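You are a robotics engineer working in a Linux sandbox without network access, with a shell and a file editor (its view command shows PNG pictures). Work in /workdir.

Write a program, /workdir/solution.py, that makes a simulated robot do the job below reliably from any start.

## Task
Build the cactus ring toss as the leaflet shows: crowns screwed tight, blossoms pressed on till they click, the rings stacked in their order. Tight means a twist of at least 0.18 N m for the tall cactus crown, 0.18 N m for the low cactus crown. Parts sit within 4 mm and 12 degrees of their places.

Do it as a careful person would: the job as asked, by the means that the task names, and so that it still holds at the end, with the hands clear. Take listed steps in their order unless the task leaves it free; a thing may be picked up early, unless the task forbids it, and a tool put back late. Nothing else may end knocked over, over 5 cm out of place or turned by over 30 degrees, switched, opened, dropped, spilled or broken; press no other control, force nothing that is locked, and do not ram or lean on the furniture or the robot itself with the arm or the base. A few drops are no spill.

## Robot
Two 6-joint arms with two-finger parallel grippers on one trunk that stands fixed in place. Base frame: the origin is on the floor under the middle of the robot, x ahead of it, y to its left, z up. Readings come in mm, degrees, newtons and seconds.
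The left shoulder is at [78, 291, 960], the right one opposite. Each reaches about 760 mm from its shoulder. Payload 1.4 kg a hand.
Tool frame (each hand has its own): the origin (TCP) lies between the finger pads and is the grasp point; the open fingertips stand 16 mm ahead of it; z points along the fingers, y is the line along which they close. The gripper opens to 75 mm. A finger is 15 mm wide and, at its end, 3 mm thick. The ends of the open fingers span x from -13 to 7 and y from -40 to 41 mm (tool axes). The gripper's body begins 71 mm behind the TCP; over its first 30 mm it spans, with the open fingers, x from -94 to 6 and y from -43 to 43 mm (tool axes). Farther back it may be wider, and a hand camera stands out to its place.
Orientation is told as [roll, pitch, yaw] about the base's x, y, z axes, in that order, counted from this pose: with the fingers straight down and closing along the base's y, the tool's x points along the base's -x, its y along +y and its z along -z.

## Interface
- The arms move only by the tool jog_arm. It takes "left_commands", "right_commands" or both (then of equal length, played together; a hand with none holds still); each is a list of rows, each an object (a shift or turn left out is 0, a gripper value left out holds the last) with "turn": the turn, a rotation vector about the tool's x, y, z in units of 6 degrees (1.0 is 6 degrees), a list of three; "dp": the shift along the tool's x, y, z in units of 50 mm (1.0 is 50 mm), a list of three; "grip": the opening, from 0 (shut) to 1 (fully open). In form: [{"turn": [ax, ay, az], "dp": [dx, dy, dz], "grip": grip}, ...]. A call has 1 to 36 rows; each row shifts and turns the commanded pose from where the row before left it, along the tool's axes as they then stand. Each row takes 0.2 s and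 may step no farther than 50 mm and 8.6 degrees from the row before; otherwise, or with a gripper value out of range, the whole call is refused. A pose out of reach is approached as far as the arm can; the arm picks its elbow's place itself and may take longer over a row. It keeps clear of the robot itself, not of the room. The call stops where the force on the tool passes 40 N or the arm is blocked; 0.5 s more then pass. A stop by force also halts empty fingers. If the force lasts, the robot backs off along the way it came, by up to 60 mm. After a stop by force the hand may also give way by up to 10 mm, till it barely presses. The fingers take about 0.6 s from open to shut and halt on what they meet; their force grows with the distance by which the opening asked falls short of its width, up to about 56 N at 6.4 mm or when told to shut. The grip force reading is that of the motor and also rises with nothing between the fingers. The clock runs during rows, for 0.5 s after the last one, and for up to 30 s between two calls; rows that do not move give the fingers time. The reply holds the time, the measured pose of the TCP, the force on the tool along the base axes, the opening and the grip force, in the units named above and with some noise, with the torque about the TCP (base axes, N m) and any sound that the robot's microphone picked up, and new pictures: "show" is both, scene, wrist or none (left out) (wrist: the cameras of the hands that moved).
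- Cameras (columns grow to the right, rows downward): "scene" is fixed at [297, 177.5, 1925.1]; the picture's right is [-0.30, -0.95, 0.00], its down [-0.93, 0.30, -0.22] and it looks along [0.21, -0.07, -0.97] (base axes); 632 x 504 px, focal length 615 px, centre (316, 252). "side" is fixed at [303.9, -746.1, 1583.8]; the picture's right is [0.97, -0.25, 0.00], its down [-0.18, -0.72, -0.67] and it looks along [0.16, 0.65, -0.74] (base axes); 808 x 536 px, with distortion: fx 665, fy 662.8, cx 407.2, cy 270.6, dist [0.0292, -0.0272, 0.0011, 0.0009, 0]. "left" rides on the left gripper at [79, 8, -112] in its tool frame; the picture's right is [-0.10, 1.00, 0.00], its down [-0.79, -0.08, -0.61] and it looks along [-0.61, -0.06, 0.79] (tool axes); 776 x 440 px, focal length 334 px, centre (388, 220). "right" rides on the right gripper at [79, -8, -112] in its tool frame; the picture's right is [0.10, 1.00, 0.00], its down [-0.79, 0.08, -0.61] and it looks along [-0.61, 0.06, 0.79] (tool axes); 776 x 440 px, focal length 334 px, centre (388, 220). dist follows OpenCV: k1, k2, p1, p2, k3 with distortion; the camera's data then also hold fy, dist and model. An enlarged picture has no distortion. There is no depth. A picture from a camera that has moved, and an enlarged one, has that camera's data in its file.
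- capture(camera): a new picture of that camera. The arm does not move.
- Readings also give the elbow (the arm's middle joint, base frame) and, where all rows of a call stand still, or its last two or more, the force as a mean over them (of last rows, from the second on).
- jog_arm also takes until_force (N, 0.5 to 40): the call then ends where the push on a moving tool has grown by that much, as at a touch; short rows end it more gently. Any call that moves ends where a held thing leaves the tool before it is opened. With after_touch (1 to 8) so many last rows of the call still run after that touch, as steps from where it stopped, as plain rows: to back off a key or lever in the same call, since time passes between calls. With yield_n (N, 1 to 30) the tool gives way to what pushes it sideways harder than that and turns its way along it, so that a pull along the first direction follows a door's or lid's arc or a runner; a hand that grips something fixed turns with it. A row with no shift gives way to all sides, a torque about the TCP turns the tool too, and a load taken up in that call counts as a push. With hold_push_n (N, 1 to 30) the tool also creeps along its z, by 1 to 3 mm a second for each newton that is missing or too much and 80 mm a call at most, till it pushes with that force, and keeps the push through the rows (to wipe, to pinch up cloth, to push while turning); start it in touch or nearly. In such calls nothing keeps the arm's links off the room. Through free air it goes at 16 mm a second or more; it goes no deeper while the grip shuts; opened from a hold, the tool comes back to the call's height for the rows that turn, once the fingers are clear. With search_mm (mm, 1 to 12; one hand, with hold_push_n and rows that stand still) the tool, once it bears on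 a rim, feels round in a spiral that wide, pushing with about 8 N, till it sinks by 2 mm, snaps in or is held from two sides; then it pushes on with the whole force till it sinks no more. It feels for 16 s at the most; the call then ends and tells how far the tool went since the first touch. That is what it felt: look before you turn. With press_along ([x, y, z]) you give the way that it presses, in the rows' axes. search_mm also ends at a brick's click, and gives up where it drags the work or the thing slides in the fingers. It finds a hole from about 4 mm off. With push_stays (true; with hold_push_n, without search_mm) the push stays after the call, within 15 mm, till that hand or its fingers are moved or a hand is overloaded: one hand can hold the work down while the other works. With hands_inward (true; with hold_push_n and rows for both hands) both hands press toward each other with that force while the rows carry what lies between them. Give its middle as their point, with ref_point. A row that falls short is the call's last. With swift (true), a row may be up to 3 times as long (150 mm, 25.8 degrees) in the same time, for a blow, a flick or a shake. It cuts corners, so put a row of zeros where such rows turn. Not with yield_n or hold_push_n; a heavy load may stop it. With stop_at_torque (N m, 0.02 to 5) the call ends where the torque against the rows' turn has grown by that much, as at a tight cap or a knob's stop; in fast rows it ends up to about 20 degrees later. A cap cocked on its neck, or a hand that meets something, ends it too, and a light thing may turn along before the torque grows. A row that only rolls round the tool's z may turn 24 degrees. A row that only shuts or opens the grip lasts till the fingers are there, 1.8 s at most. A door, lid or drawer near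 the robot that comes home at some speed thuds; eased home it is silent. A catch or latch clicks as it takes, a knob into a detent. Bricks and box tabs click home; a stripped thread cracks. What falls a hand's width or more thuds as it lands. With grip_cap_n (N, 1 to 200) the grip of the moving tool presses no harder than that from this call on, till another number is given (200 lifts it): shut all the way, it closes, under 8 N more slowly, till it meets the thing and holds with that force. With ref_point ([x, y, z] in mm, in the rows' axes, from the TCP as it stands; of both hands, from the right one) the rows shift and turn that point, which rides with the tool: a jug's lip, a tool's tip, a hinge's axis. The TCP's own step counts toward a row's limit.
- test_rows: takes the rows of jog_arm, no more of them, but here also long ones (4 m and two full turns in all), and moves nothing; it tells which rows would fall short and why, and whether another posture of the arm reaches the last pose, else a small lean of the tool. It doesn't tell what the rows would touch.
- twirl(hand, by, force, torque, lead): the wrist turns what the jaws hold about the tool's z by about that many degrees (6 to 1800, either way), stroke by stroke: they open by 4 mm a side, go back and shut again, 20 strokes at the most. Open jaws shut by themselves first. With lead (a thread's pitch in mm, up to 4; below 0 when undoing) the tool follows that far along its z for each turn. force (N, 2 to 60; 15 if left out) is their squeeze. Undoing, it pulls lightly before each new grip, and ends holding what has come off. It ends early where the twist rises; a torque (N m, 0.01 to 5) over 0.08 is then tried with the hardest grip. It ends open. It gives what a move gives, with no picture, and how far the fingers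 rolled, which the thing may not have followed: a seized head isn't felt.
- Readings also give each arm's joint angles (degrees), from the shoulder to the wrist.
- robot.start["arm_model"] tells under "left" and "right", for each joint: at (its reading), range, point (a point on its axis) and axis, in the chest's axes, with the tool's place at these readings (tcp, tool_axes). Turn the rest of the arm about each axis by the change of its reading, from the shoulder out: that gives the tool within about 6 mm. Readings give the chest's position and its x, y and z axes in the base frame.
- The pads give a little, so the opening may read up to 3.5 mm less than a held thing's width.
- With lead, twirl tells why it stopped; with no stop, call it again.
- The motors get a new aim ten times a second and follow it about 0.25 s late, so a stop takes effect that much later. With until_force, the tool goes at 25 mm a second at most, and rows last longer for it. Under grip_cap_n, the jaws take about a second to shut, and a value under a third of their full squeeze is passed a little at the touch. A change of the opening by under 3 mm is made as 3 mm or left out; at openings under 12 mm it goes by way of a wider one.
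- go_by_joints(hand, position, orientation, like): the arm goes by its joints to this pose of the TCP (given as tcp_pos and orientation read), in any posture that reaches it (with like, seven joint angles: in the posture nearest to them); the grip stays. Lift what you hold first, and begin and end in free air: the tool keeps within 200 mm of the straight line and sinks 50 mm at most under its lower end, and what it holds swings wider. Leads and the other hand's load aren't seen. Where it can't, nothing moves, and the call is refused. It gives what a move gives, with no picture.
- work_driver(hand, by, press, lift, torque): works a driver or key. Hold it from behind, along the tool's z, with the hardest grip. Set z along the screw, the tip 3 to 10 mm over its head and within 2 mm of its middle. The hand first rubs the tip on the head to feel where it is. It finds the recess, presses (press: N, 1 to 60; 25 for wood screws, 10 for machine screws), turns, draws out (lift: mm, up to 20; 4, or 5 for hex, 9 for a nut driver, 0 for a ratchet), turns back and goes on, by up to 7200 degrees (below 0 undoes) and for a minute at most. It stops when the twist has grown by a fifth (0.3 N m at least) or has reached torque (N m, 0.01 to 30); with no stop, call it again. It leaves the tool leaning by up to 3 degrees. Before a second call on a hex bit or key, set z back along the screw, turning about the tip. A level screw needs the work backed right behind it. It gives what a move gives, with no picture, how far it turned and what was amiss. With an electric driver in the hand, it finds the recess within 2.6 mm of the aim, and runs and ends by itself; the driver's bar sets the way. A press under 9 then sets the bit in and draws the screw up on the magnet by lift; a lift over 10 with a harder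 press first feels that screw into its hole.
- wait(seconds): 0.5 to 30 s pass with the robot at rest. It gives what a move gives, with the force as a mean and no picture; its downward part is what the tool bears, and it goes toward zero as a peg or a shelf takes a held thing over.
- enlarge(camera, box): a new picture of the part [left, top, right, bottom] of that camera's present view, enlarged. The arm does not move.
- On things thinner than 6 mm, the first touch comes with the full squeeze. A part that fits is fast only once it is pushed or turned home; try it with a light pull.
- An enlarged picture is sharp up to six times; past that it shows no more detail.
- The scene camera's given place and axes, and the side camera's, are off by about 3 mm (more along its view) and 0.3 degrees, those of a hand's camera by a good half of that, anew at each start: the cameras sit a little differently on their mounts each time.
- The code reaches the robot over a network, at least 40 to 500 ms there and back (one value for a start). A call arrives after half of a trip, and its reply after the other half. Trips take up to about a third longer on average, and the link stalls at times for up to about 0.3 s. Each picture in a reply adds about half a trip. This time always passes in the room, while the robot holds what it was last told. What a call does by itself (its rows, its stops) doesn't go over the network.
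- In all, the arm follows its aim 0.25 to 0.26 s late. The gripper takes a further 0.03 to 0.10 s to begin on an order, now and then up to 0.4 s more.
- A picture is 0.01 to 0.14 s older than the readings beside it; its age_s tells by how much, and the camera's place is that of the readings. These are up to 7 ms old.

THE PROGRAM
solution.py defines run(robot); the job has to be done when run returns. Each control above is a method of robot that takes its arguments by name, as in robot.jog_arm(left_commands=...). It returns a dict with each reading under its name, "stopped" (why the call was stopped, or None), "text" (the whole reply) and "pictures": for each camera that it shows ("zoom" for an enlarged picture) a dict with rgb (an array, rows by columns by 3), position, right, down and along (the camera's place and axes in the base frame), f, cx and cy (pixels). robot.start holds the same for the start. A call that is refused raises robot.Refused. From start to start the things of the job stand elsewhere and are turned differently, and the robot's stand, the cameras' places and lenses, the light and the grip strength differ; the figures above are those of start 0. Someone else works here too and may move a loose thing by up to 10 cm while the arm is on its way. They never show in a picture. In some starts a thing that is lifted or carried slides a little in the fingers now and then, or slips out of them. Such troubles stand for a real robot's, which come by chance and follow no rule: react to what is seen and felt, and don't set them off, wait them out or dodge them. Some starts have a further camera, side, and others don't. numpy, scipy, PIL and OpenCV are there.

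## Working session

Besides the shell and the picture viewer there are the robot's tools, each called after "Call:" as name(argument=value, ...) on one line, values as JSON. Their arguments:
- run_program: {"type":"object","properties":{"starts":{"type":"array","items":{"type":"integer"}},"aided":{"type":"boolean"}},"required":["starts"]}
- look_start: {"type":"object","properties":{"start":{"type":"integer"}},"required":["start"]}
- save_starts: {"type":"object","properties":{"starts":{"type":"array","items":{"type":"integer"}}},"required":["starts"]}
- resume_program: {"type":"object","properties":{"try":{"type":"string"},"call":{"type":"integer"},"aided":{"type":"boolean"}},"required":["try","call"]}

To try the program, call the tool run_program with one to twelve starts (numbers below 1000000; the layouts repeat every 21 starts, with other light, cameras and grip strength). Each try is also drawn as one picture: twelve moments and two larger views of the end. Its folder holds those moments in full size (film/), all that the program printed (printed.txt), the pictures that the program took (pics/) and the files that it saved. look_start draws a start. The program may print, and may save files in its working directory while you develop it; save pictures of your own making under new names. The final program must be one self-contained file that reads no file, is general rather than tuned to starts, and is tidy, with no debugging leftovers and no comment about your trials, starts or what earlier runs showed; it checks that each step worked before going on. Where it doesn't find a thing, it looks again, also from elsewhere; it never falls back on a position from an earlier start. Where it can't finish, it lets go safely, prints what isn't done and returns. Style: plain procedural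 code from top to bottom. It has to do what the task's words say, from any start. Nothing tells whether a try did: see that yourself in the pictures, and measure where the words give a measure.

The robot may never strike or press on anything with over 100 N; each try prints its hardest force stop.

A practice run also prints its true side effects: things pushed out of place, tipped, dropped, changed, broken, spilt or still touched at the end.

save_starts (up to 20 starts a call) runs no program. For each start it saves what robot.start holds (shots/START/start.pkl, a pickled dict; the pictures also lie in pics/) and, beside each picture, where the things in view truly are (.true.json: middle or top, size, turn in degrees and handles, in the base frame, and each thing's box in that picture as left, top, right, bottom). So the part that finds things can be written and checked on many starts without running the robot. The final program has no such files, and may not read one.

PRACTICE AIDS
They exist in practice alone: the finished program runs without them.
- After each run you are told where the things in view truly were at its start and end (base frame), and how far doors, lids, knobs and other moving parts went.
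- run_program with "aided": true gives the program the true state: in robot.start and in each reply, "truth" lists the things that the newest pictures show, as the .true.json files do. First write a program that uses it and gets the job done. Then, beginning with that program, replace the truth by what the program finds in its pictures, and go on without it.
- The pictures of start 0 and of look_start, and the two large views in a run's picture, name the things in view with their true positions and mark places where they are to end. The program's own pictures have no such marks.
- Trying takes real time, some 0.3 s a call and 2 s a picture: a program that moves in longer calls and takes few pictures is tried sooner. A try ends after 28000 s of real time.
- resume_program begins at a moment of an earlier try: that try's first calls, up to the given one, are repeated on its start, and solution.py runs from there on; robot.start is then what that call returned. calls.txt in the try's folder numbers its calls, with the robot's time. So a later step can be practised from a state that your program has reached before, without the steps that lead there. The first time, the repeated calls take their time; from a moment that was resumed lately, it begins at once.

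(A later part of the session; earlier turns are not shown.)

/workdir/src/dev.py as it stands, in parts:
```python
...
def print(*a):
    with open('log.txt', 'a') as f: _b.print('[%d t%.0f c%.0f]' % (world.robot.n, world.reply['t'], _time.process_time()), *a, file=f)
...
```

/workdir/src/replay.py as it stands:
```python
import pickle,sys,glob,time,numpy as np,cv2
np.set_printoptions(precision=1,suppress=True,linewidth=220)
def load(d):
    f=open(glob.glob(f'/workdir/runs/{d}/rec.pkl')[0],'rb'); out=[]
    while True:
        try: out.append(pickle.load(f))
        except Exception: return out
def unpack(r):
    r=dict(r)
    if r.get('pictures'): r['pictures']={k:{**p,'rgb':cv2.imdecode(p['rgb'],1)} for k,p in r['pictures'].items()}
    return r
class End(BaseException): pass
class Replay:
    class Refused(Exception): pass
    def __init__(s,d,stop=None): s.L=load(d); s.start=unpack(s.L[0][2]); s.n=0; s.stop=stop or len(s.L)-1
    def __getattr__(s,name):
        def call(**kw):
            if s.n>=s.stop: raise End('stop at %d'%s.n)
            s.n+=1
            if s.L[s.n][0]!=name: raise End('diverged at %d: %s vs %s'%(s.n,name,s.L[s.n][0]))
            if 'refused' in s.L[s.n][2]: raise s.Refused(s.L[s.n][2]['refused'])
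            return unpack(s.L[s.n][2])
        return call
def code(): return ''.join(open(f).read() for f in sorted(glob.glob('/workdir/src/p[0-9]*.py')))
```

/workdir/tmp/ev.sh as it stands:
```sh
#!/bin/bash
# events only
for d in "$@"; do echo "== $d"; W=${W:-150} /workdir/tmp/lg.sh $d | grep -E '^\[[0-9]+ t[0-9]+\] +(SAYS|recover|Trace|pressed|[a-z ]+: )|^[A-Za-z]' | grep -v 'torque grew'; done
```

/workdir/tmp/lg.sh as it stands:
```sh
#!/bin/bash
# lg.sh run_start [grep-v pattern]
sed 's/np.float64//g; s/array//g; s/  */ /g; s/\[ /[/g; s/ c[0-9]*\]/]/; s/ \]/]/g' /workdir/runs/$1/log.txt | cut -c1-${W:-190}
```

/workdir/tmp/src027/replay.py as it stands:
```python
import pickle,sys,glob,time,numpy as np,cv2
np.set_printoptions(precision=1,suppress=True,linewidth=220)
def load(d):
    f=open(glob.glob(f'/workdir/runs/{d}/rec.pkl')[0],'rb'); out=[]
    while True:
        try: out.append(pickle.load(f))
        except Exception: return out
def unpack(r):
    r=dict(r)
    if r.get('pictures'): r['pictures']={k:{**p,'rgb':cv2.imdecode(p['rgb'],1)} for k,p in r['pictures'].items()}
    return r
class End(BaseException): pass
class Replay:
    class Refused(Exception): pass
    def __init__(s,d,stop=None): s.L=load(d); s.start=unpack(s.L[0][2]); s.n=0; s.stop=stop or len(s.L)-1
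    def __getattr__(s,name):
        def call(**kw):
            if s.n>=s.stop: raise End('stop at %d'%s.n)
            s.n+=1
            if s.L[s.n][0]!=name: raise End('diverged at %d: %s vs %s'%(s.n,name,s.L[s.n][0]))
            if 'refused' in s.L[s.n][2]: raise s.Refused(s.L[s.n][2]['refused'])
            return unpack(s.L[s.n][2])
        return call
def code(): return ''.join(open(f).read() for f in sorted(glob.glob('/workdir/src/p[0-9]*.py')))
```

Call:
run_program(starts=[94,99,123,124,126,127,130,131,134,135,137,142])

```text
start 94: the program ran to its end; ended at 2276 s after 1113 calls; force stops 1, the hardest at 40 N; side effects: none; picture: runs/033_start94/film.png
truly, at the start (base frame, mm): game board middle [533.0, 18.0, 795.0], turned -90.0 degrees; long trunk piece middle [374.0, -28.0, 740.0], turned 89.0 degrees; cactus arm middle [622.0, 298.0, 734.0], turned 77.0 degrees; short trunk piece middle [296.0, 269.0, 731.0], turned 91.0 degrees; cactus arm middle [475.0, 273.0, 763.0], turned -90.0 degrees; long trunk piece middle [245.0, -268.0, 740.0], turned 5.0 degrees; cactus arm middle [424.0, 467.0, 734.0], turned -19.0 degrees; barrel cactus middle [553.0, 391.0, 752.0], turned 159.0 degrees; toss ring middle [493.0, -228.0, 725.0], turned -171.0 degrees; toss ring middle [367.0, -256.0, 725.0], turned -29.0 degrees; toss ring middle [555.0, -415.0, 725.0], turned -94.0 degrees; toss ring middle [375.0, -355.0, 725.0], turned -56.0 degrees; tall cactus crown middle [360.0, -170.0, 737.0], turned 84.0 degrees; cactus blossom middle [393.0, 160.0, 727.0], turned -103.0 degrees; low cactus crown middle [260.0, -19.0, 737.0], turned -104.0 degrees; cactus blossom middle [430.0, 48.0, 727.0], turned -98.0 degrees
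truly, at the end (base frame, mm): game board middle [532.0, 20.0, 795.0], turned -89.0 degrees; long trunk piece middle [530.0, 125.0, 764.0], turned 93.0 degrees; cactus arm middle [530.0, 105.0, 863.0], turned -91.0 degrees; short trunk piece middle [530.0, 124.0, 821.0], turned 0.0 degrees; cactus arm middle [530.0, 146.0, 815.0], turned 90.0 degrees; long trunk piece middle [532.0, 5.0, 764.0], turned 90.0 degrees; cactus arm middle [532.0, -15.0, 815.0], turned -91.0 degrees; barrel cactus middle [534.0, -110.0, 776.0], turned 150.0 degrees; toss ring middle [533.0, -111.0, 749.0], turned -156.0 degrees; toss ring middle [536.0, -110.0, 760.0], turned -132.0 degrees; toss ring middle [534.0, -111.0, 771.0], turned -63.0 degrees; toss ring middle [533.0, -111.0, 782.0], turned 22.0 degrees; tall cactus crown middle [530.0, 125.0, 890.0], turned 161.0 degrees; cactus blossom middle [530.0, 125.0, 923.0], turned -101.0 degrees; low cactus crown middle [532.0, 5.0, 830.0], turned 174.0 degrees; cactus blossom middle [532.0, 5.0, 851.0], turned -113.0 degrees
0!! 1 2 3 4 5 6! 7 8 9 10! 11 12 13 14!

start 99: the program ran to its end; ended at 2108 s after 744 calls; force stops 0; side effects: toss arm1 on the floor; picture: runs/033_start99/film.png
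truly, at the start (base frame, mm): game board middle [555.0, 30.0, 795.0], turned -90.0 degrees; long trunk piece middle [386.0, 46.0, 740.0], turned -73.0 degrees; cactus arm middle [259.0, 307.0, 734.0], turned -59.0 degrees; short trunk piece middle [326.0, 134.0, 731.0], turned 24.0 degrees; cactus arm middle [407.0, 258.0, 748.0], turned 178.0 degrees; long trunk piece middle [744.0, -301.0, 740.0], turned -153.0 degrees; cactus arm middle [409.0, 199.0, 745.0], turned 19.0 degrees; barrel cactus middle [363.0, 322.0, 752.0], turned -7.0 degrees; toss ring middle [569.0, -217.0, 725.0], turned -93.0 degrees; toss ring middle [349.0, -44.0, 725.0], turned -86.0 degrees; toss ring middle [432.0, -381.0, 725.0], turned 54.0 degrees; toss ring middle [580.0, -378.0, 725.0], turned -28.0 degrees; tall cactus crown middle [431.0, -80.0, 737.0], turned 36.0 degrees; cactus blossom middle [362.0, -150.0, 727.0], turned 28.0 degrees; low cactus crown middle [446.0, -230.0, 737.0], turned -90.0 degrees; cactus blossom middle [352.0, -238.0, 727.0], turned -32.0 degrees
truly, at the end (base frame, mm): game board middle [555.0, 30.0, 795.0], turned -90.0 degrees; long trunk piece middle [555.0, 135.0, 764.0], turned -90.0 degrees; cactus arm middle [348.0, 360.0, 14.0], turned 91.0 degrees; short trunk piece middle [555.0, 135.0, 821.0], turned 91.0 degrees; cactus arm middle [555.0, 156.0, 815.0], turned 90.0 degrees; long trunk piece middle [555.0, 15.0, 764.0], turned -180.0 degrees; cactus arm middle [554.0, -6.0, 815.0], turned -91.0 degrees; barrel cactus middle [363.0, 322.0, 752.0], turned -7.0 degrees; toss ring middle [569.0, -217.0, 725.0], turned -93.0 degrees; toss ring middle [349.0, -44.0, 725.0], turned -86.0 degrees; toss ring middle [432.0, -381.0, 725.0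], turned 54.0 degrees; toss ring middle [580.0, -378.0, 725.0], turned -28.0 degrees; tall cactus crown middle [431.0, -80.0, 737.0], turned 36.0 degrees; cactus blossom middle [362.0, -150.0, 727.0], turned 28.0 degrees; low cactus crown middle [446.0, -230.0, 737.0], turned -90.0 degrees; cactus blossom middle [352.0, -238.0, 727.0], turned -32.0 degrees
0 1 2 3 4 5FAIL!!!!!!!!!!!!

start 123: the program ran to its end; ended at 2175 s after 1163 calls; force stops 0; side effects: none; picture: runs/033_start123/film.png
truly, at the start (base frame, mm): game board middle [564.0, 32.0, 795.0], turned -90.0 degrees; long trunk piece middle [449.0, 19.0, 740.0], turned 5.0 degrees; cactus arm middle [683.0, 310.0, 734.0], turned -165.0 degrees; short trunk piece middle [381.0, 321.0, 731.0], turned 139.0 degrees; cactus arm middle [509.0, 408.0, 750.0], turned -159.0 degrees; long trunk piece middle [487.0, -227.0, 740.0], turned 59.0 degrees; cactus arm middle [533.0, 218.0, 734.0], turned 167.0 degrees; barrel cactus middle [336.0, 150.0, 752.0], turned -119.0 degrees; toss ring middle [576.0, -268.0, 725.0], turned -68.0 degrees; toss ring middle [337.0, -333.0, 725.0], turned 51.0 degrees; toss ring middle [519.0, -392.0, 725.0], turned 117.0 degrees; toss ring middle [684.0, -338.0, 725.0], turned -30.0 degrees; tall cactus crown middle [391.0, -193.0, 737.0], turned -98.0 degrees; cactus blossom middle [434.0, 188.0, 727.0], turned 102.0 degrees; low cactus crown middle [348.0, -52.0, 737.0], turned -61.0 degrees; cactus blossom middle [298.0, -201.0, 727.0], turned 61.0 degrees
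truly, at the end (base frame, mm): game board middle [563.0, 31.0, 795.0], turned -89.0 degrees; long trunk piece middle [562.0, 135.0, 764.0], turned 0.0 degrees; cactus arm middle [561.0, -5.0, 815.0], turned -95.0 degrees; short trunk piece middle [561.0, 135.0, 821.0], turned 180.0 degrees; cactus arm middle [561.0, 156.0, 815.0], turned 90.0 degrees; long trunk piece middle [563.0, 16.0, 764.0], turned 89.0 degrees; cactus arm middle [561.0, 115.0, 863.0], turned -92.0 degrees; barrel cactus middle [564.0, -100.0, 776.0], turned -160.0 degrees; toss ring middle [563.0, -100.0, 749.0], turned -53.0 degrees; toss ring middle [565.0, -101.0, 760.0], turned 156.0 degrees; toss ring middle [564.0, -98.0, 771.0], turned 135.0 degrees; toss ring middle [563.0, -100.0, 782.0], turned -15.0 degrees; tall cactus crown middle [561.0, 136.0, 890.0], turned -137.0 degrees; cactus blossom middle [561.0, 136.0, 923.0], turned 95.0 degrees; low cactus crown middle [563.0, 16.0, 830.0], turned 149.0 degrees; cactus blossom middle [563.0, 16.0, 851.0], turned 116.0 degrees
0 1 2 3 4 5 6 7 8 9! 10 11 12 13 14

start 124: the program ran to its end; ended at 2693 s after 1345 calls; force stops 0; side effects: none; picture: runs/033_start124/film.png
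truly, at the start (base frame, mm): game board middle [615.0, -86.0, 795.0], turned -93.0 degrees; long trunk piece middle [762.0, 167.0, 740.0], turned 111.0 degrees; cactus arm middle [473.0, 42.0, 734.0], turned 147.0 degrees; short trunk piece middle [390.0, -56.0, 731.0], turned 42.0 degrees; cactus arm middle [345.0, 324.0, 734.0], turned -125.0 degrees; long trunk piece middle [354.0, -161.0, 740.0], turned -80.0 degrees; cactus arm middle [581.0, 145.0, 754.0], turned -69.0 degrees; barrel cactus middle [455.0, -19.0, 752.0], turned 73.0 degrees; toss ring middle [525.0, -363.0, 725.0], turned -148.0 degrees; toss ring middle [648.0, -414.0, 725.0], turned -5.0 degrees; toss ring middle [382.0, -381.0, 725.0], turned -93.0 degrees; toss ring middle [782.0, -390.0, 725.0], turned 176.0 degrees; tall cactus crown middle [384.0, 81.0, 737.0], turned 76.0 degrees; cactus blossom middle [384.0, -241.0, 727.0], turned 72.0 degrees; low cactus crown middle [487.0, -91.0, 737.0], turned 168.0 degrees; cactus blossom middle [469.0, -192.0, 727.0], turned -5.0 degrees
truly, at the end (base frame, mm): game board middle [604.0, -87.0, 795.0], turned -94.0 degrees; long trunk piece middle [603.0, -102.0, 764.0], turned 86.0 degrees; cactus arm middle [601.0, -122.0, 815.0], turned -97.0 degrees; short trunk piece middle [612.0, 17.0, 821.0], turned -6.0 degrees; cactus arm middle [613.0, 38.0, 815.0], turned 85.0 degrees; long trunk piece middle [612.0, 18.0, 764.0], turned -95.0 degrees; cactus arm middle [610.0, -3.0, 863.0], turned -96.0 degrees; barrel cactus middle [594.0, -216.0, 776.0], turned 40.0 degrees; toss ring middle [593.0, -216.0, 749.0], turned -123.0 degrees; toss ring middle [594.0, -217.0, 760.0], turned 40.0 degrees; toss ring middle [595.0, -215.0,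 771.0], turned -15.0 degrees; toss ring middle [593.0, -217.0, 782.0], turned 80.0 degrees; tall cactus crown middle [612.0, 18.0, 890.0], turned -174.0 degrees; cactus blossom middle [612.0, 18.0, 923.0], turned 123.0 degrees; low cactus crown middle [603.0, -102.0, 830.0], turned 150.0 degrees; cactus blossom middle [603.0, -102.0, 851.0], turned 7.0 degrees
0 1 2 3 4 5 6 7 8 9 10 11 12 13 14!!

start 126: the program ran to its end; ended at 3544 s after 1450 calls; force stops 0; side effects: none; picture: runs/033_start126/film.png
truly, at the start (base frame, mm): game board middle [676.0, 37.0, 795.0], turned 90.0 degrees; long trunk piece middle [446.0, 243.0, 740.0], turned -173.0 degrees; cactus arm middle [799.0, 462.0, 734.0], turned -84.0 degrees; short trunk piece middle [491.0, 64.0, 731.0], turned 107.0 degrees; cactus arm middle [491.0, 256.0, 734.0], turned -90.0 degrees; long trunk piece middle [539.0, -124.0, 740.0], turned 43.0 degrees; cactus arm middle [794.0, 346.0, 734.0], turned -89.0 degrees; barrel cactus middle [463.0, 326.0, 752.0], turned -50.0 degrees; toss ring middle [560.0, -292.0, 725.0], turned 24.0 degrees; toss ring middle [455.0, -96.0, 725.0], turned -5.0 degrees; toss ring middle [654.0, -247.0, 725.0], turned -5.0 degrees; toss ring middle [713.0, -388.0, 725.0], turned -103.0 degrees; tall cactus crown middle [415.0, 74.0, 737.0], turned -10.0 degrees; cactus blossom middle [454.0, -364.0, 727.0], turned -98.0 degrees; low cactus crown middle [558.0, -7.0, 737.0], turned 43.0 degrees; cactus blossom middle [419.0, -233.0, 727.0], turned -99.0 degrees
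truly, at the end (base frame, mm): game board middle [637.0, 49.0, 795.0], turned 91.0 degrees; long trunk piece middle [637.0, 64.0, 764.0], turned 179.0 degrees; cactus arm middle [640.0, -36.0, 863.0], turned 89.0 degrees; short trunk piece middle [640.0, -56.0, 821.0], turned 90.0 degrees; cactus arm middle [640.0, -77.0, 815.0], turned -89.0 degrees; long trunk piece middle [640.0, -57.0, 764.0], turned 91.0 degrees; cactus arm middle [637.0, 84.0, 815.0], turned 89.0 degrees; barrel cactus middle [634.0, 179.0, 776.0], turned -60.0 degrees; toss ring middle [633.0, 181.0, 749.0], turned 97.0 degrees; toss ring middle [634.0, 180.0, 760.0], turned 29.0 degrees; toss ring middle [633.0, 180.0, 771.0], turned 26.0 degrees; toss ring middle [633.0, 179.0, 782.0], turned -10.0 degrees; tall cactus crown middle [639.0, -56.0, 890.0], turned 143.0 degrees; cactus blossom middle [639.0, -56.0, 923.0], turned -55.0 degrees; low cactus crown middle [637.0, 64.0, 830.0], turned 154.0 degrees; cactus blossom middle [637.0, 64.0, 851.0], turned -64.0 degrees
0 1 2! 3 4 5 6 7 8 9 10 11 12 13 14

start 127: the program ran to its end; ended at 2116 s after 1089 calls; force stops 0; side effects: none; picture: runs/033_start127/film.png
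truly, at the start (base frame, mm): game board middle [555.0, 30.0, 795.0], turned -90.0 degrees; long trunk piece middle [438.0, 193.0, 740.0], turned 58.0 degrees; cactus arm middle [702.0, 291.0, 734.0], turned -30.0 degrees; short trunk piece middle [330.0, -116.0, 731.0], turned 122.0 degrees; cactus arm middle [628.0, 395.0, 750.0], turned -67.0 degrees; long trunk piece middle [382.0, -17.0, 740.0], turned -86.0 degrees; cactus arm middle [540.0, 294.0, 746.0], turned -82.0 degrees; barrel cactus middle [294.0, 133.0, 752.0], turned -156.0 degrees; toss ring middle [425.0, -145.0, 725.0], turned -36.0 degrees; toss ring middle [443.0, -285.0, 725.0], turned 12.0 degrees; toss ring middle [592.0, -229.0, 725.0], turned 6.0 degrees; toss ring middle [696.0, -366.0, 725.0], turned 1.0 degrees; tall cactus crown middle [322.0, 249.0, 737.0], turned -63.0 degrees; cactus blossom middle [331.0, 15.0, 727.0], turned 121.0 degrees; low cactus crown middle [397.0, 56.0, 737.0], turned -15.0 degrees; cactus blossom middle [297.0, -33.0, 727.0], turned -16.0 degrees
truly, at the end (base frame, mm): game board middle [550.0, 36.0, 795.0], turned -90.0 degrees; long trunk piece middle [550.0, 21.0, 764.0], turned 89.0 degrees; cactus arm middle [550.0, 120.0, 863.0], turned -94.0 degrees; short trunk piece middle [551.0, 140.0, 821.0], turned 178.0 degrees; cactus arm middle [551.0, 161.0, 815.0], turned 89.0 degrees; long trunk piece middle [551.0, 141.0, 764.0], turned -91.0 degrees; cactus arm middle [548.0, 0.0, 815.0], turned -95.0 degrees; barrel cactus middle [548.0, -95.0, 776.0], turned 167.0 degrees; toss ring middle [547.0, -94.0, 749.0], turned -52.0 degrees; toss ring middle [547.0, -95.0, 760.0], turned 56.0 degrees; toss ring middle [547.0, -94.0, 771.0], turned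 19.0 degrees; toss ring middle [548.0, -95.0, 782.0], turned 30.0 degrees; tall cactus crown middle [551.0, 141.0, 890.0], turned 147.0 degrees; cactus blossom middle [551.0, 141.0, 923.0], turned 154.0 degrees; low cactus crown middle [550.0, 21.0, 830.0], turned 145.0 degrees; cactus blossom middle [550.0, 21.0, 851.0], turned 6.0 degrees
0 1! 2 3 4 5 6 7 8 9 10 11 12 13 14

start 130: the program ran to its end; ended at 2493 s after 1130 calls; force stops 0; side effects: none; picture: runs/033_start130/film.png
truly, at the start (base frame, mm): game board middle [685.0, 97.0, 795.0], turned -90.0 degrees; long trunk piece middle [410.0, 356.0, 740.0], turned 7.0 degrees; cactus arm middle [556.0, 371.0, 746.0], turned 157.0 degrees; short trunk piece middle [486.0, 151.0, 731.0], turned -103.0 degrees; cactus arm middle [787.0, 308.0, 734.0], turned 50.0 degrees; long trunk piece middle [500.0, 89.0, 740.0], turned 59.0 degrees; cactus arm middle [534.0, 191.0, 734.0], turned 159.0 degrees; barrel cactus middle [474.0, 18.0, 752.0], turned 77.0 degrees; toss ring middle [743.0, -220.0, 725.0], turned 161.0 degrees; toss ring middle [456.0, -90.0, 725.0], turned -105.0 degrees; toss ring middle [545.0, -300.0, 725.0], turned -18.0 degrees; toss ring middle [586.0, -186.0, 725.0], turned -24.0 degrees; tall cactus crown middle [404.0, 85.0, 737.0], turned -100.0 degrees; cactus blossom middle [417.0, 271.0, 727.0], turned -50.0 degrees; low cactus crown middle [556.0, -102.0, 737.0], turned -17.0 degrees; cactus blossom middle [586.0, -27.0, 727.0], turned 175.0 degrees
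truly, at the end (base frame, mm): game board middle [645.0, 94.0, 795.0], turned -85.0 degrees; long trunk piece middle [646.0, 79.0, 764.0], turned 7.0 degrees; cactus arm middle [635.0, 219.0, 815.0], turned 94.0 degrees; short trunk piece middle [636.0, 199.0, 821.0], turned -87.0 degrees; cactus arm middle [638.0, 179.0, 863.0], turned -87.0 degrees; long trunk piece middle [636.0, 199.0, 764.0], turned 90.0 degrees; cactus arm middle [647.0, 59.0, 815.0], turned -87.0 degrees; barrel cactus middle [656.0, -36.0, 776.0], turned 66.0 degrees; toss ring middle [656.0, -37.0, 749.0], turned 172.0 degrees; toss ring middle [655.0, -37.0, 760.0], turned -130.0 degrees; toss ring middle [654.0, -35.0, 771.0], turned 2.0 degrees; toss ring middle [654.0, -36.0, 782.0], turned -5.0 degrees; tall cactus crown middle [636.0, 199.0, 890.0], turned 166.0 degrees; cactus blossom middle [636.0, 199.0, 923.0], turned -48.0 degrees; low cactus crown middle [646.0, 79.0, 830.0], turned -179.0 degrees; cactus blossom middle [646.0, 79.0, 851.0], turned 154.0 degrees
0 1 2 3 4 5 6 7 8 9 10 11 12 13 14

start 131: the program ran to its end; ended at 3024 s after 1519 calls; force stops 0; side effects: none; picture: runs/033_start131/film.png
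truly, at the start (base frame, mm): game board middle [605.0, -70.0, 795.0], turned -90.0 degrees; long trunk piece middle [455.0, 34.0, 740.0], turned -171.0 degrees; cactus arm middle [765.0, 126.0, 734.0], turned -113.0 degrees; short trunk piece middle [441.0, -21.0, 731.0], turned -174.0 degrees; cactus arm middle [536.0, 230.0, 760.0], turned 4.0 degrees; long trunk piece middle [659.0, -504.0, 740.0], turned 82.0 degrees; cactus arm middle [517.0, 335.0, 734.0], turned 164.0 degrees; barrel cactus middle [428.0, 181.0, 752.0], turned 86.0 degrees; toss ring middle [607.0, -423.0, 725.0], turned -45.0 degrees; toss ring middle [463.0, -344.0, 725.0], turned -11.0 degrees; toss ring middle [621.0, -296.0, 725.0], turned -81.0 degrees; toss ring middle [357.0, -317.0, 725.0], turned 173.0 degrees; tall cactus crown middle [460.0, -107.0, 737.0], turned 149.0 degrees; cactus blossom middle [359.0, -107.0, 727.0], turned 65.0 degrees; low cactus crown middle [458.0, -481.0, 737.0], turned 169.0 degrees; cactus blossom middle [456.0, -203.0, 727.0], turned 85.0 degrees
truly, at the end (base frame, mm): game board middle [584.0, -64.0, 795.0], turned -97.0 degrees; long trunk piece middle [597.0, 41.0, 764.0], turned 173.0 degrees; cactus arm middle [593.0, 20.0, 863.0], turned -101.0 degrees; short trunk piece middle [597.0, 40.0, 821.0], turned 171.0 degrees; cactus arm middle [577.0, -99.0, 815.0], turned -103.0 degrees; long trunk piece middle [581.0, -78.0, 764.0], turned 84.0 degrees; cactus arm middle [600.0, 60.0, 815.0], turned 82.0 degrees; barrel cactus middle [567.0, -193.0, 776.0], turned 41.0 degrees; toss ring middle [567.0, -193.0, 749.0], turned -24.0 degrees; toss ring middle [569.0, -193.0, 760.0], turned 72.0 degrees; toss ring middle [569.0, -193.0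, 771.0], turned -73.0 degrees; toss ring middle [569.0, -193.0, 782.0], turned 120.0 degrees; tall cactus crown middle [597.0, 40.0, 890.0], turned -26.0 degrees; cactus blossom middle [597.0, 40.0, 923.0], turned 85.0 degrees; low cactus crown middle [582.0, -79.0, 830.0], turned 104.0 degrees; cactus blossom middle [582.0, -79.0, 851.0], turned 95.0 degrees
0 1 2 3! 4 5 6! 7 8 9 10 11 12 13 14

start 134: the program ran to its end; ended at 2725 s after 1359 calls; force stops 0; side effects: none; picture: runs/033_start134/film.png
truly, at the start (base frame, mm): game board middle [678.0, -100.0, 795.0], turned -91.0 degrees; long trunk piece middle [668.0, 293.0, 740.0], turned 65.0 degrees; cactus arm middle [447.0, 21.0, 734.0], turned -80.0 degrees; short trunk piece middle [407.0, -124.0, 731.0], turned 178.0 degrees; cactus arm middle [690.0, 148.0, 746.0], turned -85.0 degrees; long trunk piece middle [403.0, -14.0, 740.0], turned 172.0 degrees; cactus arm middle [436.0, 233.0, 750.0], turned 141.0 degrees; barrel cactus middle [471.0, 112.0, 752.0], turned -156.0 degrees; toss ring middle [512.0, -458.0, 725.0], turned 2.0 degrees; toss ring middle [550.0, -263.0, 725.0], turned 93.0 degrees; toss ring middle [668.0, -405.0, 725.0], turned 103.0 degrees; toss ring middle [737.0, -512.0, 725.0], turned 51.0 degrees; tall cactus crown middle [536.0, -169.0, 737.0], turned 14.0 degrees; cactus blossom middle [470.0, -174.0, 727.0], turned 170.0 degrees; low cactus crown middle [403.0, 89.0, 737.0], turned 153.0 degrees; cactus blossom middle [509.0, -96.0, 727.0], turned -49.0 degrees
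truly, at the end (base frame, mm): game board middle [602.0, -98.0, 795.0], turned -102.0 degrees; long trunk piece middle [624.0, 5.0, 764.0], turned 77.0 degrees; cactus arm middle [593.0, -133.0, 815.0], turned -107.0 degrees; short trunk piece middle [624.0, 4.0, 821.0], turned 168.0 degrees; cactus arm middle [618.0, -15.0, 863.0], turned -105.0 degrees; long trunk piece middle [599.0, -113.0, 764.0], turned 167.0 degrees; cactus arm middle [628.0, 24.0, 815.0], turned 77.0 degrees; barrel cactus middle [575.0, -225.0, 776.0], turned 163.0 degrees; toss ring middle [576.0, -224.0, 749.0], turned 21.0 degrees; toss ring middle [574.0, -225.0, 760.0], turned 136.0 degrees; toss ring middle [574.0, -224.0, 771.0], turned 121.0 degrees; toss ring middle [574.0, -224.0, 782.0], turned 73.0 degrees; tall cactus crown middle [624.0, 5.0, 890.0], turned -179.0 degrees; cactus blossom middle [624.0, 5.0, 923.0], turned 176.0 degrees; low cactus crown middle [599.0, -113.0, 830.0], turned 128.0 degrees; cactus blossom middle [599.0, -113.0, 851.0], turned -53.0 degrees
0 1 2 3 4 5 6 7 8! 9 10 11 12! 13 14

start 135: the program ran to its end; ended at 2239 s after 1131 calls; force stops 0; side effects: none; picture: runs/033_start135/film.png
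truly, at the start (base frame, mm): game board middle [607.0, 31.0, 795.0], turned -97.0 degrees; long trunk piece middle [339.0, -68.0, 740.0], turned 24.0 degrees; cactus arm middle [743.0, 375.0, 734.0], turned -4.0 degrees; short trunk piece middle [332.0, 272.0, 731.0], turned -167.0 degrees; cactus arm middle [392.0, 299.0, 734.0], turned -15.0 degrees; long trunk piece middle [464.0, -28.0, 740.0], turned -55.0 degrees; cactus arm middle [382.0, 199.0, 734.0], turned -138.0 degrees; barrel cactus middle [487.0, 33.0, 752.0], turned 7.0 degrees; toss ring middle [477.0, -270.0, 725.0], turned -33.0 degrees; toss ring middle [377.0, -201.0, 725.0], turned 109.0 degrees; toss ring middle [646.0, -263.0, 725.0], turned -119.0 degrees; toss ring middle [524.0, -387.0, 725.0], turned 141.0 degrees; tall cactus crown middle [406.0, -74.0, 737.0], turned -177.0 degrees; cactus blossom middle [359.0, 219.0, 727.0], turned -82.0 degrees; low cactus crown middle [408.0, 240.0, 737.0], turned 169.0 degrees; cactus blossom middle [489.0, 147.0, 727.0], turned 134.0 degrees
truly, at the end (base frame, mm): game board middle [603.0, 43.0, 795.0], turned -96.0 degrees; long trunk piece middle [613.0, 147.0, 764.0], turned 85.0 degrees; cactus arm middle [610.0, 127.0, 863.0], turned -98.0 degrees; short trunk piece middle [613.0, 147.0, 821.0], turned -95.0 degrees; cactus arm middle [615.0, 167.0, 815.0], turned 83.0 degrees; long trunk piece middle [601.0, 28.0, 764.0], turned -95.0 degrees; cactus arm middle [598.0, 8.0, 815.0], turned -100.0 degrees; barrel cactus middle [590.0, -87.0, 776.0], turned -11.0 degrees; toss ring middle [589.0, -88.0, 749.0], turned -10.0 degrees; toss ring middle [590.0, -87.0, 760.0], turned 118.0 degrees; toss ring middle [589.0, -87.0, 771.0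], turned -96.0 degrees; toss ring middle [590.0, -87.0, 782.0], turned -149.0 degrees; tall cactus crown middle [613.0, 147.0, 890.0], turned -105.0 degrees; cactus blossom middle [613.0, 147.0, 923.0], turned -61.0 degrees; low cactus crown middle [601.0, 28.0, 830.0], turned 129.0 degrees; cactus blossom middle [601.0, 28.0, 851.0], turned 113.0 degrees
0 1 2 3 4 5 6! 7 8 9 10 11 12 13 14

start 137: the program ran to its end; ended at 2202 s after 1222 calls; force stops 0; side effects: none; picture: runs/033_start137/film.png
truly, at the start (base frame, mm): game board middle [532.0, 68.0, 795.0], turned -91.0 degrees; long trunk piece middle [424.0, 103.0, 740.0], turned -169.0 degrees; cactus arm middle [250.0, 96.0, 734.0], turned 98.0 degrees; short trunk piece middle [284.0, 427.0, 731.0], turned -8.0 degrees; cactus arm middle [792.0, 292.0, 734.0], turned -140.0 degrees; long trunk piece middle [540.0, -160.0, 740.0], turned -87.0 degrees; cactus arm middle [248.0, 386.0, 734.0], turned -124.0 degrees; barrel cactus middle [274.0, 212.0, 752.0], turned -82.0 degrees; toss ring middle [284.0, -239.0, 725.0], turned 38.0 degrees; toss ring middle [381.0, -153.0, 725.0], turned -146.0 degrees; toss ring middle [577.0, -298.0, 725.0], turned -110.0 degrees; toss ring middle [468.0, -336.0, 725.0], turned 51.0 degrees; tall cactus crown middle [315.0, -38.0, 737.0], turned -122.0 degrees; cactus blossom middle [303.0, 269.0, 727.0], turned -169.0 degrees; low cactus crown middle [236.0, 8.0, 737.0], turned -89.0 degrees; cactus blossom middle [340.0, 38.0, 727.0], turned -143.0 degrees
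truly, at the end (base frame, mm): game board middle [525.0, 75.0, 795.0], turned -93.0 degrees; long trunk piece middle [531.0, 180.0, 764.0], turned 177.0 degrees; cactus arm middle [521.0, 40.0, 815.0], turned -96.0 degrees; short trunk piece middle [531.0, 180.0, 821.0], turned -93.0 degrees; cactus arm middle [531.0, 159.0, 863.0], turned -89.0 degrees; long trunk piece middle [524.0, 60.0, 764.0], turned -93.0 degrees; cactus arm middle [532.0, 200.0, 815.0], turned 87.0 degrees; barrel cactus middle [516.0, -55.0, 776.0], turned -130.0 degrees; toss ring middle [516.0, -54.0, 749.0], turned 124.0 degrees; toss ring middle [515.0, -56.0, 760.0], turned -120.0 degrees; toss ring middle [515.0, -56.0, 771.0], turned -79.0 degrees; toss ring middle [516.0, -55.0, 782.0], turned 91.0 degrees; tall cactus crown middle [531.0, 180.0, 890.0], turned -133.0 degrees; cactus blossom middle [531.0, 180.0, 923.0], turned -113.0 degrees; low cactus crown middle [524.0, 60.0, 830.0], turned 113.0 degrees; cactus blossom middle [524.0, 60.0, 851.0], turned -142.0 degrees
0 1 2 3 4 5 6 7 8 9 10 11 12 13 14

start 142: the program ran to its end; ended at 2605 s after 1355 calls; force stops 0; side effects: none; picture: runs/033_start142/film.png
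truly, at the start (base frame, mm): game board middle [467.0, 143.0, 795.0], turned -89.0 degrees; long trunk piece middle [340.0, 343.0, 740.0], turned 3.0 degrees; cactus arm middle [196.0, 129.0, 734.0], turned -34.0 degrees; short trunk piece middle [352.0, 241.0, 731.0], turned -160.0 degrees; cactus arm middle [301.0, 173.0, 734.0], turned -108.0 degrees; long trunk piece middle [477.0, -76.0, 740.0], turned 159.0 degrees; cactus arm middle [699.0, 460.0, 734.0], turned -81.0 degrees; barrel cactus middle [269.0, 418.0, 752.0], turned 165.0 degrees; toss ring middle [249.0, -72.0, 725.0], turned 131.0 degrees; toss ring middle [427.0, -271.0, 725.0], turned -62.0 degrees; toss ring middle [572.0, -195.0, 725.0], turned 163.0 degrees; toss ring middle [477.0, -157.0, 725.0], turned -142.0 degrees; tall cactus crown middle [355.0, -138.0, 737.0], turned -161.0 degrees; cactus blossom middle [369.0, -41.0, 727.0], turned -43.0 degrees; low cactus crown middle [210.0, 303.0, 737.0], turned -121.0 degrees; cactus blossom middle [278.0, 29.0, 727.0], turned 42.0 degrees
truly, at the end (base frame, mm): game board middle [467.0, 142.0, 795.0], turned -89.0 degrees; long trunk piece middle [467.0, 127.0, 764.0], turned -87.0 degrees; cactus arm middle [467.0, 107.0, 815.0], turned -90.0 degrees; short trunk piece middle [464.0, 247.0, 821.0], turned 180.0 degrees; cactus arm middle [464.0, 267.0, 815.0], turned 91.0 degrees; long trunk piece middle [464.0, 247.0, 764.0], turned -179.0 degrees; cactus arm middle [464.0, 227.0, 863.0], turned -91.0 degrees; barrel cactus middle [470.0, 12.0, 776.0], turned -9.0 degrees; toss ring middle [470.0, 11.0, 749.0], turned 134.0 degrees; toss ring middle [471.0, 13.0, 760.0], turned -45.0 degrees; toss ring middle [471.0, 11.0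, 771.0], turned -163.0 degrees; toss ring middle [472.0, 12.0, 782.0], turned -127.0 degrees; tall cactus crown middle [464.0, 247.0, 890.0], turned -137.0 degrees; cactus blossom middle [464.0, 247.0, 923.0], turned -14.0 degrees; low cactus crown middle [467.0, 127.0, 830.0], turned 116.0 degrees; cactus blossom middle [467.0, 127.0, 851.0], turned 78.0 degrees
0 1 2 3 4 5 6 7 8 9 10 11! 12 13 14
```

```bash
cd /workdir; W=210 tmp/ev.sh 033_start{94,123,124,126,127,130,131,134,135,137,142} | grep -v -E "pressed True|\['heard: snap'\]"; tmp/lg.sh 033_start99 | sed -n '/STEP 5/,$p' | head -60
```

```text
== 033_start94
[53 t140] SAYS ["left hand out of reach, approached as far as the arm can: row 8 (row 8: the arm would meet the robot's body; short by 20.0 mm and 4.0 degrees)"]
[54 t143] long trunk: it found no way there; nothing moved
[55 t143] SAYS ['left hand out of reach, approached as far as the arm can: row 20 (row 20: joint 4 at its end (1 is at the shoulder); short by 10.0 mm and 1.0 degrees)']
[57 t151] long trunk: the left arm did not get where it was sent
[408 t846] SAYS ['stopped in row 6 (right hand): the held thing left the tool; the commanded pose is now the measured one']
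[408 t849] tall crown: stopped in row 6 (right hand): the held thing left the tool; the commanded pose is now the measured one
[913 t1893] SAYS ['stopped in row 7 (left hand): the held thing left the tool; the commanded pose is now the measured one']
[913 t1896] barrel: stopped in row 7 (left hand): the held thing left the tool; the commanded pose is now the measured one
[1073 t2197] SAYS ['stopped in row 1 (right hand): the force on the tool passed its limit at 40 N (the readings are from after the stop); the commanded pose is now the measured one']
[1073 t2198] blue ring: stopped in row 1 (right hand): the force on the tool passed its limit at 40 N (the readings are from after the stop); the commanded pose is now the measured one
== 033_start123
[950 t1757] yellow blossom: the fingers did not close on the yellow blossom
== 033_start124
[1275 t2528] blue ring: out of reach
[1303 t2602] SAYS ['stopped in row 1 (right hand): the held thing left the tool; the commanded pose is now the measured one']
[1303 t2605] blue ring: stopped in row 1 (right hand): the held thing left the tool; the commanded pose is now the measured one
== 033_start126
[182 t463] cactus arm: a pose is out of reach
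== 033_start127
[105 t222] long trunk: the long trunk is not where it was
== 033_start130
== 033_start131
[214 t424] cactus arm: the fingers did not close on the cactus arm
[463 t1061] SAYS ['stopped in row 12 (left hand): the held thing left the tool; the commanded pose is now the measured one']
[463 t1066] tall crown: stopped in row 12 (left hand): the held thing left the tool; the commanded pose is now the measured one
== 033_start134
[1074 t2115] pink blossom: the fingers did not close on the pink blossom
[1228 t2456] orange ring: the orange ring is not where it was
== 033_start135
[430 t878] tall crown: the tall crown is not where it was
== 033_start137
== 033_start142
[1198 t2296] red ring: no place to watch from
[281 t661] STEP 5 cactus arm
[285 t681] survey 1 things 17 board (([560.3, 38.5]), (-89.6)) [('rack', (0.79))]
[286 t681] take left cactus arm [260.5 313.9 735.9] y121 t20 s0 -> stage [313.7 256.7 739.] y156 t20 s-0 cost 18.4
[289 t695] fit eyes [-2.3 0.1 0.3 0.1 -0. 0.1] cactus arm 0.98
[293 t705] held 25.5
[295 t709] fit eyes [-1.2 0.3 0.2 -0.1 0.1 0.] cactus arm 0.96
[295 t709] sight slip [-0.4 0.7 -1.9 0.5 2.2 0.7] part-board [-220.7 -238.9 59.] up [-24. -52.] 
[301 t724] survey 1 things 17 board (([560.3, 38.4]), (-89.5)) [('rack', (0.79))]
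[302 t724] take right cactus arm [320. 220. 736.1] y61 t54 s-7 -> stage [293.1 159.4 727.3] y150 t42 s14 cost 13.0
[306 t745] fit eyes [0.4 -0.9 1.2 0.2 0.1 0.1] cactus arm 0.91
[312 t758] held 19.4
[315 t768] fit eyes [0.1 1.6 -0.2 0.3 0.1 -0.1] cactus arm 0.72
[315 t768] sight slip [-0.3 0.9 1. -0.1 0.8 0.4] part-board [-126.2 -265.4 47.8] up [1.6 -14.1] 
[319 t775] SAYS ['heard: thud, thud']
[324 t789] survey 3 things 16 board (([560.3, 38.6]), (-89.6)) [('rack', (0.79))]
[355 t880] cactus arm: no cactus arm is to be seen
[357 t880] survey 2 things 16 board (([560.3, 38.6]), (-89.6)) [('rack', (0.79))]
[387 t975] cactus arm: no cactus arm is to be seen
[389 t975] survey 2 things 16 board (([560.3, 38.4]), (-89.6)) [('rack', (0.79))]
[395 t1011] looked for [455. -223.7 738.5] [(([455.1, -223.8, 738.4]), '0.84')]
[398 t1031] looked for [437.4 -75.5 738.5] [(([437.4, -75.9, 738.9]), '0.99')]
[430 t1131] cactus arm: no cactus arm is to be seen
[432 t1131] survey 2 things 16 board (([560.2, 38.5]), (-89.6)) [('rack', (0.79))]
[463 t1232] cactus arm: no cactus arm is to be seen
[465 t1232] survey 2 things 16 board (([560.3, 38.5]), (-89.6)) [('rack', (0.79))]
[496 t1335] cactus arm: no cactus arm is to be seen
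[498 t1335] survey 2 things 16 board (([560.3, 38.6]), (-89.6)) [('rack', (0.79))]
[528 t1424] cactus arm: no cactus arm is to be seen
[530 t1424] survey 2 things 16 board (([560.3, 38.6]), (-89.5)) [('rack', (0.79))]
[536 t1458] looked for [455. -223.6 738.3] [(([454.8, -223.9, 738.6]), '0.84')]
[539 t1478] looked for [437.4 -75.9 738.9] [(([437.4, -75.7, 738.9]), '0.99')]
[570 t1577] cactus arm: no cactus arm is to be seen
[572 t1577] survey 2 things 16 board (([560.3, 38.5]), (-89.6)) [('rack', (0.79))]
[602 t1670] cactus arm: no cactus arm is to be seen
[604 t1670] survey 2 things 16 board (([560.3, 38.5]), (-89.6)) [('rack', (0.79))]
[635 t1770] cactus arm: no cactus arm is to be seen
[637 t1770] survey 2 things 16 board (([560.3, 38.6]), (-89.6)) [('rack', (0.79))]
[668 t1863] cactus arm: no cactus arm is to be seen
[670 t1863] survey 2 things 16 board (([560.3, 38.4]), (-89.6)) [('rack', (0.79))]
[676 t1894] looked for [455. -223.7 738.2] [(([454.9, -223.8, 738.7]), '0.84')]
[679 t1914] looked for [437.4 -75.7 738.9] [(([437.5, -75.8, 738.9]), '0.99')]
[711 t2008] cactus arm: no cactus arm is to be seen
[713 t2008] survey 2 things 16 board (([560.3, 38.4]), (-89.6)) [('rack', (0.79))]
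[744 t2108] cactus arm: no cactus arm is to be seen
[744 t2108] Not put on: cactus arm, tall crown, low crown, pink blossom, yellow blossom, barrel, red ring, orange ring, white ring, blue ring
[744 t2108] END 0 1 2 3 4 5FAIL!!!!!!!!!!!!
```

```bash
cd /workdir; ls runs/033_start99/pics | awk -F_ '$1>=310 && $1<=330' | grep png; python - <<'E'
import cv2,glob,numpy as np
fs=[f for f in sorted(glob.glob('runs/033_start99/pics/*.png')) if 300<=int(f.split('/')[-1][:3])<=323]
ims=[cv2.resize(cv2.imread(f),(520,330)) for f in fs][:6]
for f,im in zip(fs,ims): cv2.putText(im,f.split('/')[-1],(3,15),0,.5,(0,255,255),1)
while len(ims)<6: ims.append(0*ims[0])
cv2.imwrite('tmp/a.png',np.vstack([np.hstack(ims[:3]),np.hstack(ims[3:6])]))
E
```

```text
310_left.png
311_zoom.png
317_left.png
318_zoom.png
323_scene.png
324_zoom.png
327_left.png
```

View /workdir/tmp/a.png

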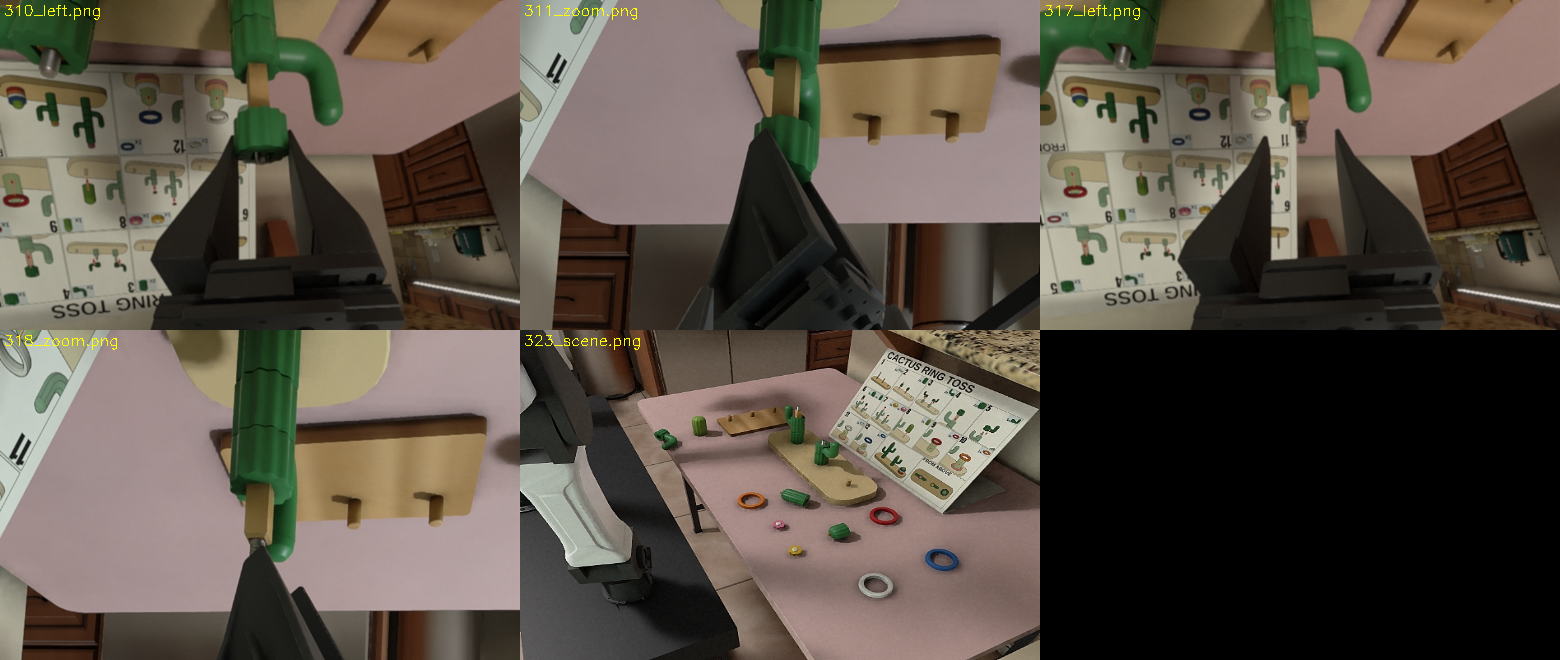

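```bash
cd /workdir; cat > tmp/v.py <<'E'
import sys; sys.path.insert(0,'src')
from replay import *
L=load(sys.argv[1]); ims=[]
for a in sys.argv[2:]:
    lo,hi=(int(v) for v in (a.split('-')*2)[:2])
    for n in range(lo,hi+1):
        for k,p in (unpack(L[n][2]).get('pictures') or {}).items():
            im=p['rgb'][...,::-1]; im=im[::-1,::-1] if L[n][1].get('camera')!='scene' else im
            im=cv2.resize(im,(520,330)).copy(); cv2.putText(im,'%d %s'%(n,L[n][1].get('camera')),(3,15),0,.5,(0,255,255),1); ims.append(im)
while len(ims)%3: ims.append(0*ims[0])
cv2.imwrite('tmp/a.png',np.vstack([np.hstack(ims[i:i+3]) for i in range(0,len(ims),3)]))
E
python tmp/v.py 033_start99 301-322; python - <<'E'
import sys; sys.path.insert(0,'/workdir/src')
from replay import *
L=load('033_start99')
for n in range(313,322): print(n,L[n][0],len(L[n][1].get('right_commands',[])),L[n][2].get('right_tcp_pos'),L[n][2].get('right_opening'),L[n][2].get('t'),'heard' in L[n][2].get('text',''))
E
```

```text
313 jog_arm 36 [279.6, 98.8, 815.6] 19.4 767.1 False
314 jog_arm 2 [279.9, 97.0, 815.4] 19.4 768.4 False
315 capture 0 None None None False
316 jog_arm 6 [276.4, 93.1, 779.9] 19.4 771.7 False
317 jog_arm 4 [277.5, 95.3, 771.8] 19.4 773.4 False
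318 jog_arm 1 [277.5, 95.3, 771.9] 36.3 774.7 False
319 jog_arm 9 [295.4, 84.5, 829.0] 36.3 777.5 True
320 jog_arm 36 [146.8, -604.9, 1000.8] 36.3 786.0 False
321 jog_arm 12 [-17.3, -582.2, 1033.6] 36.3 789.4 False
```

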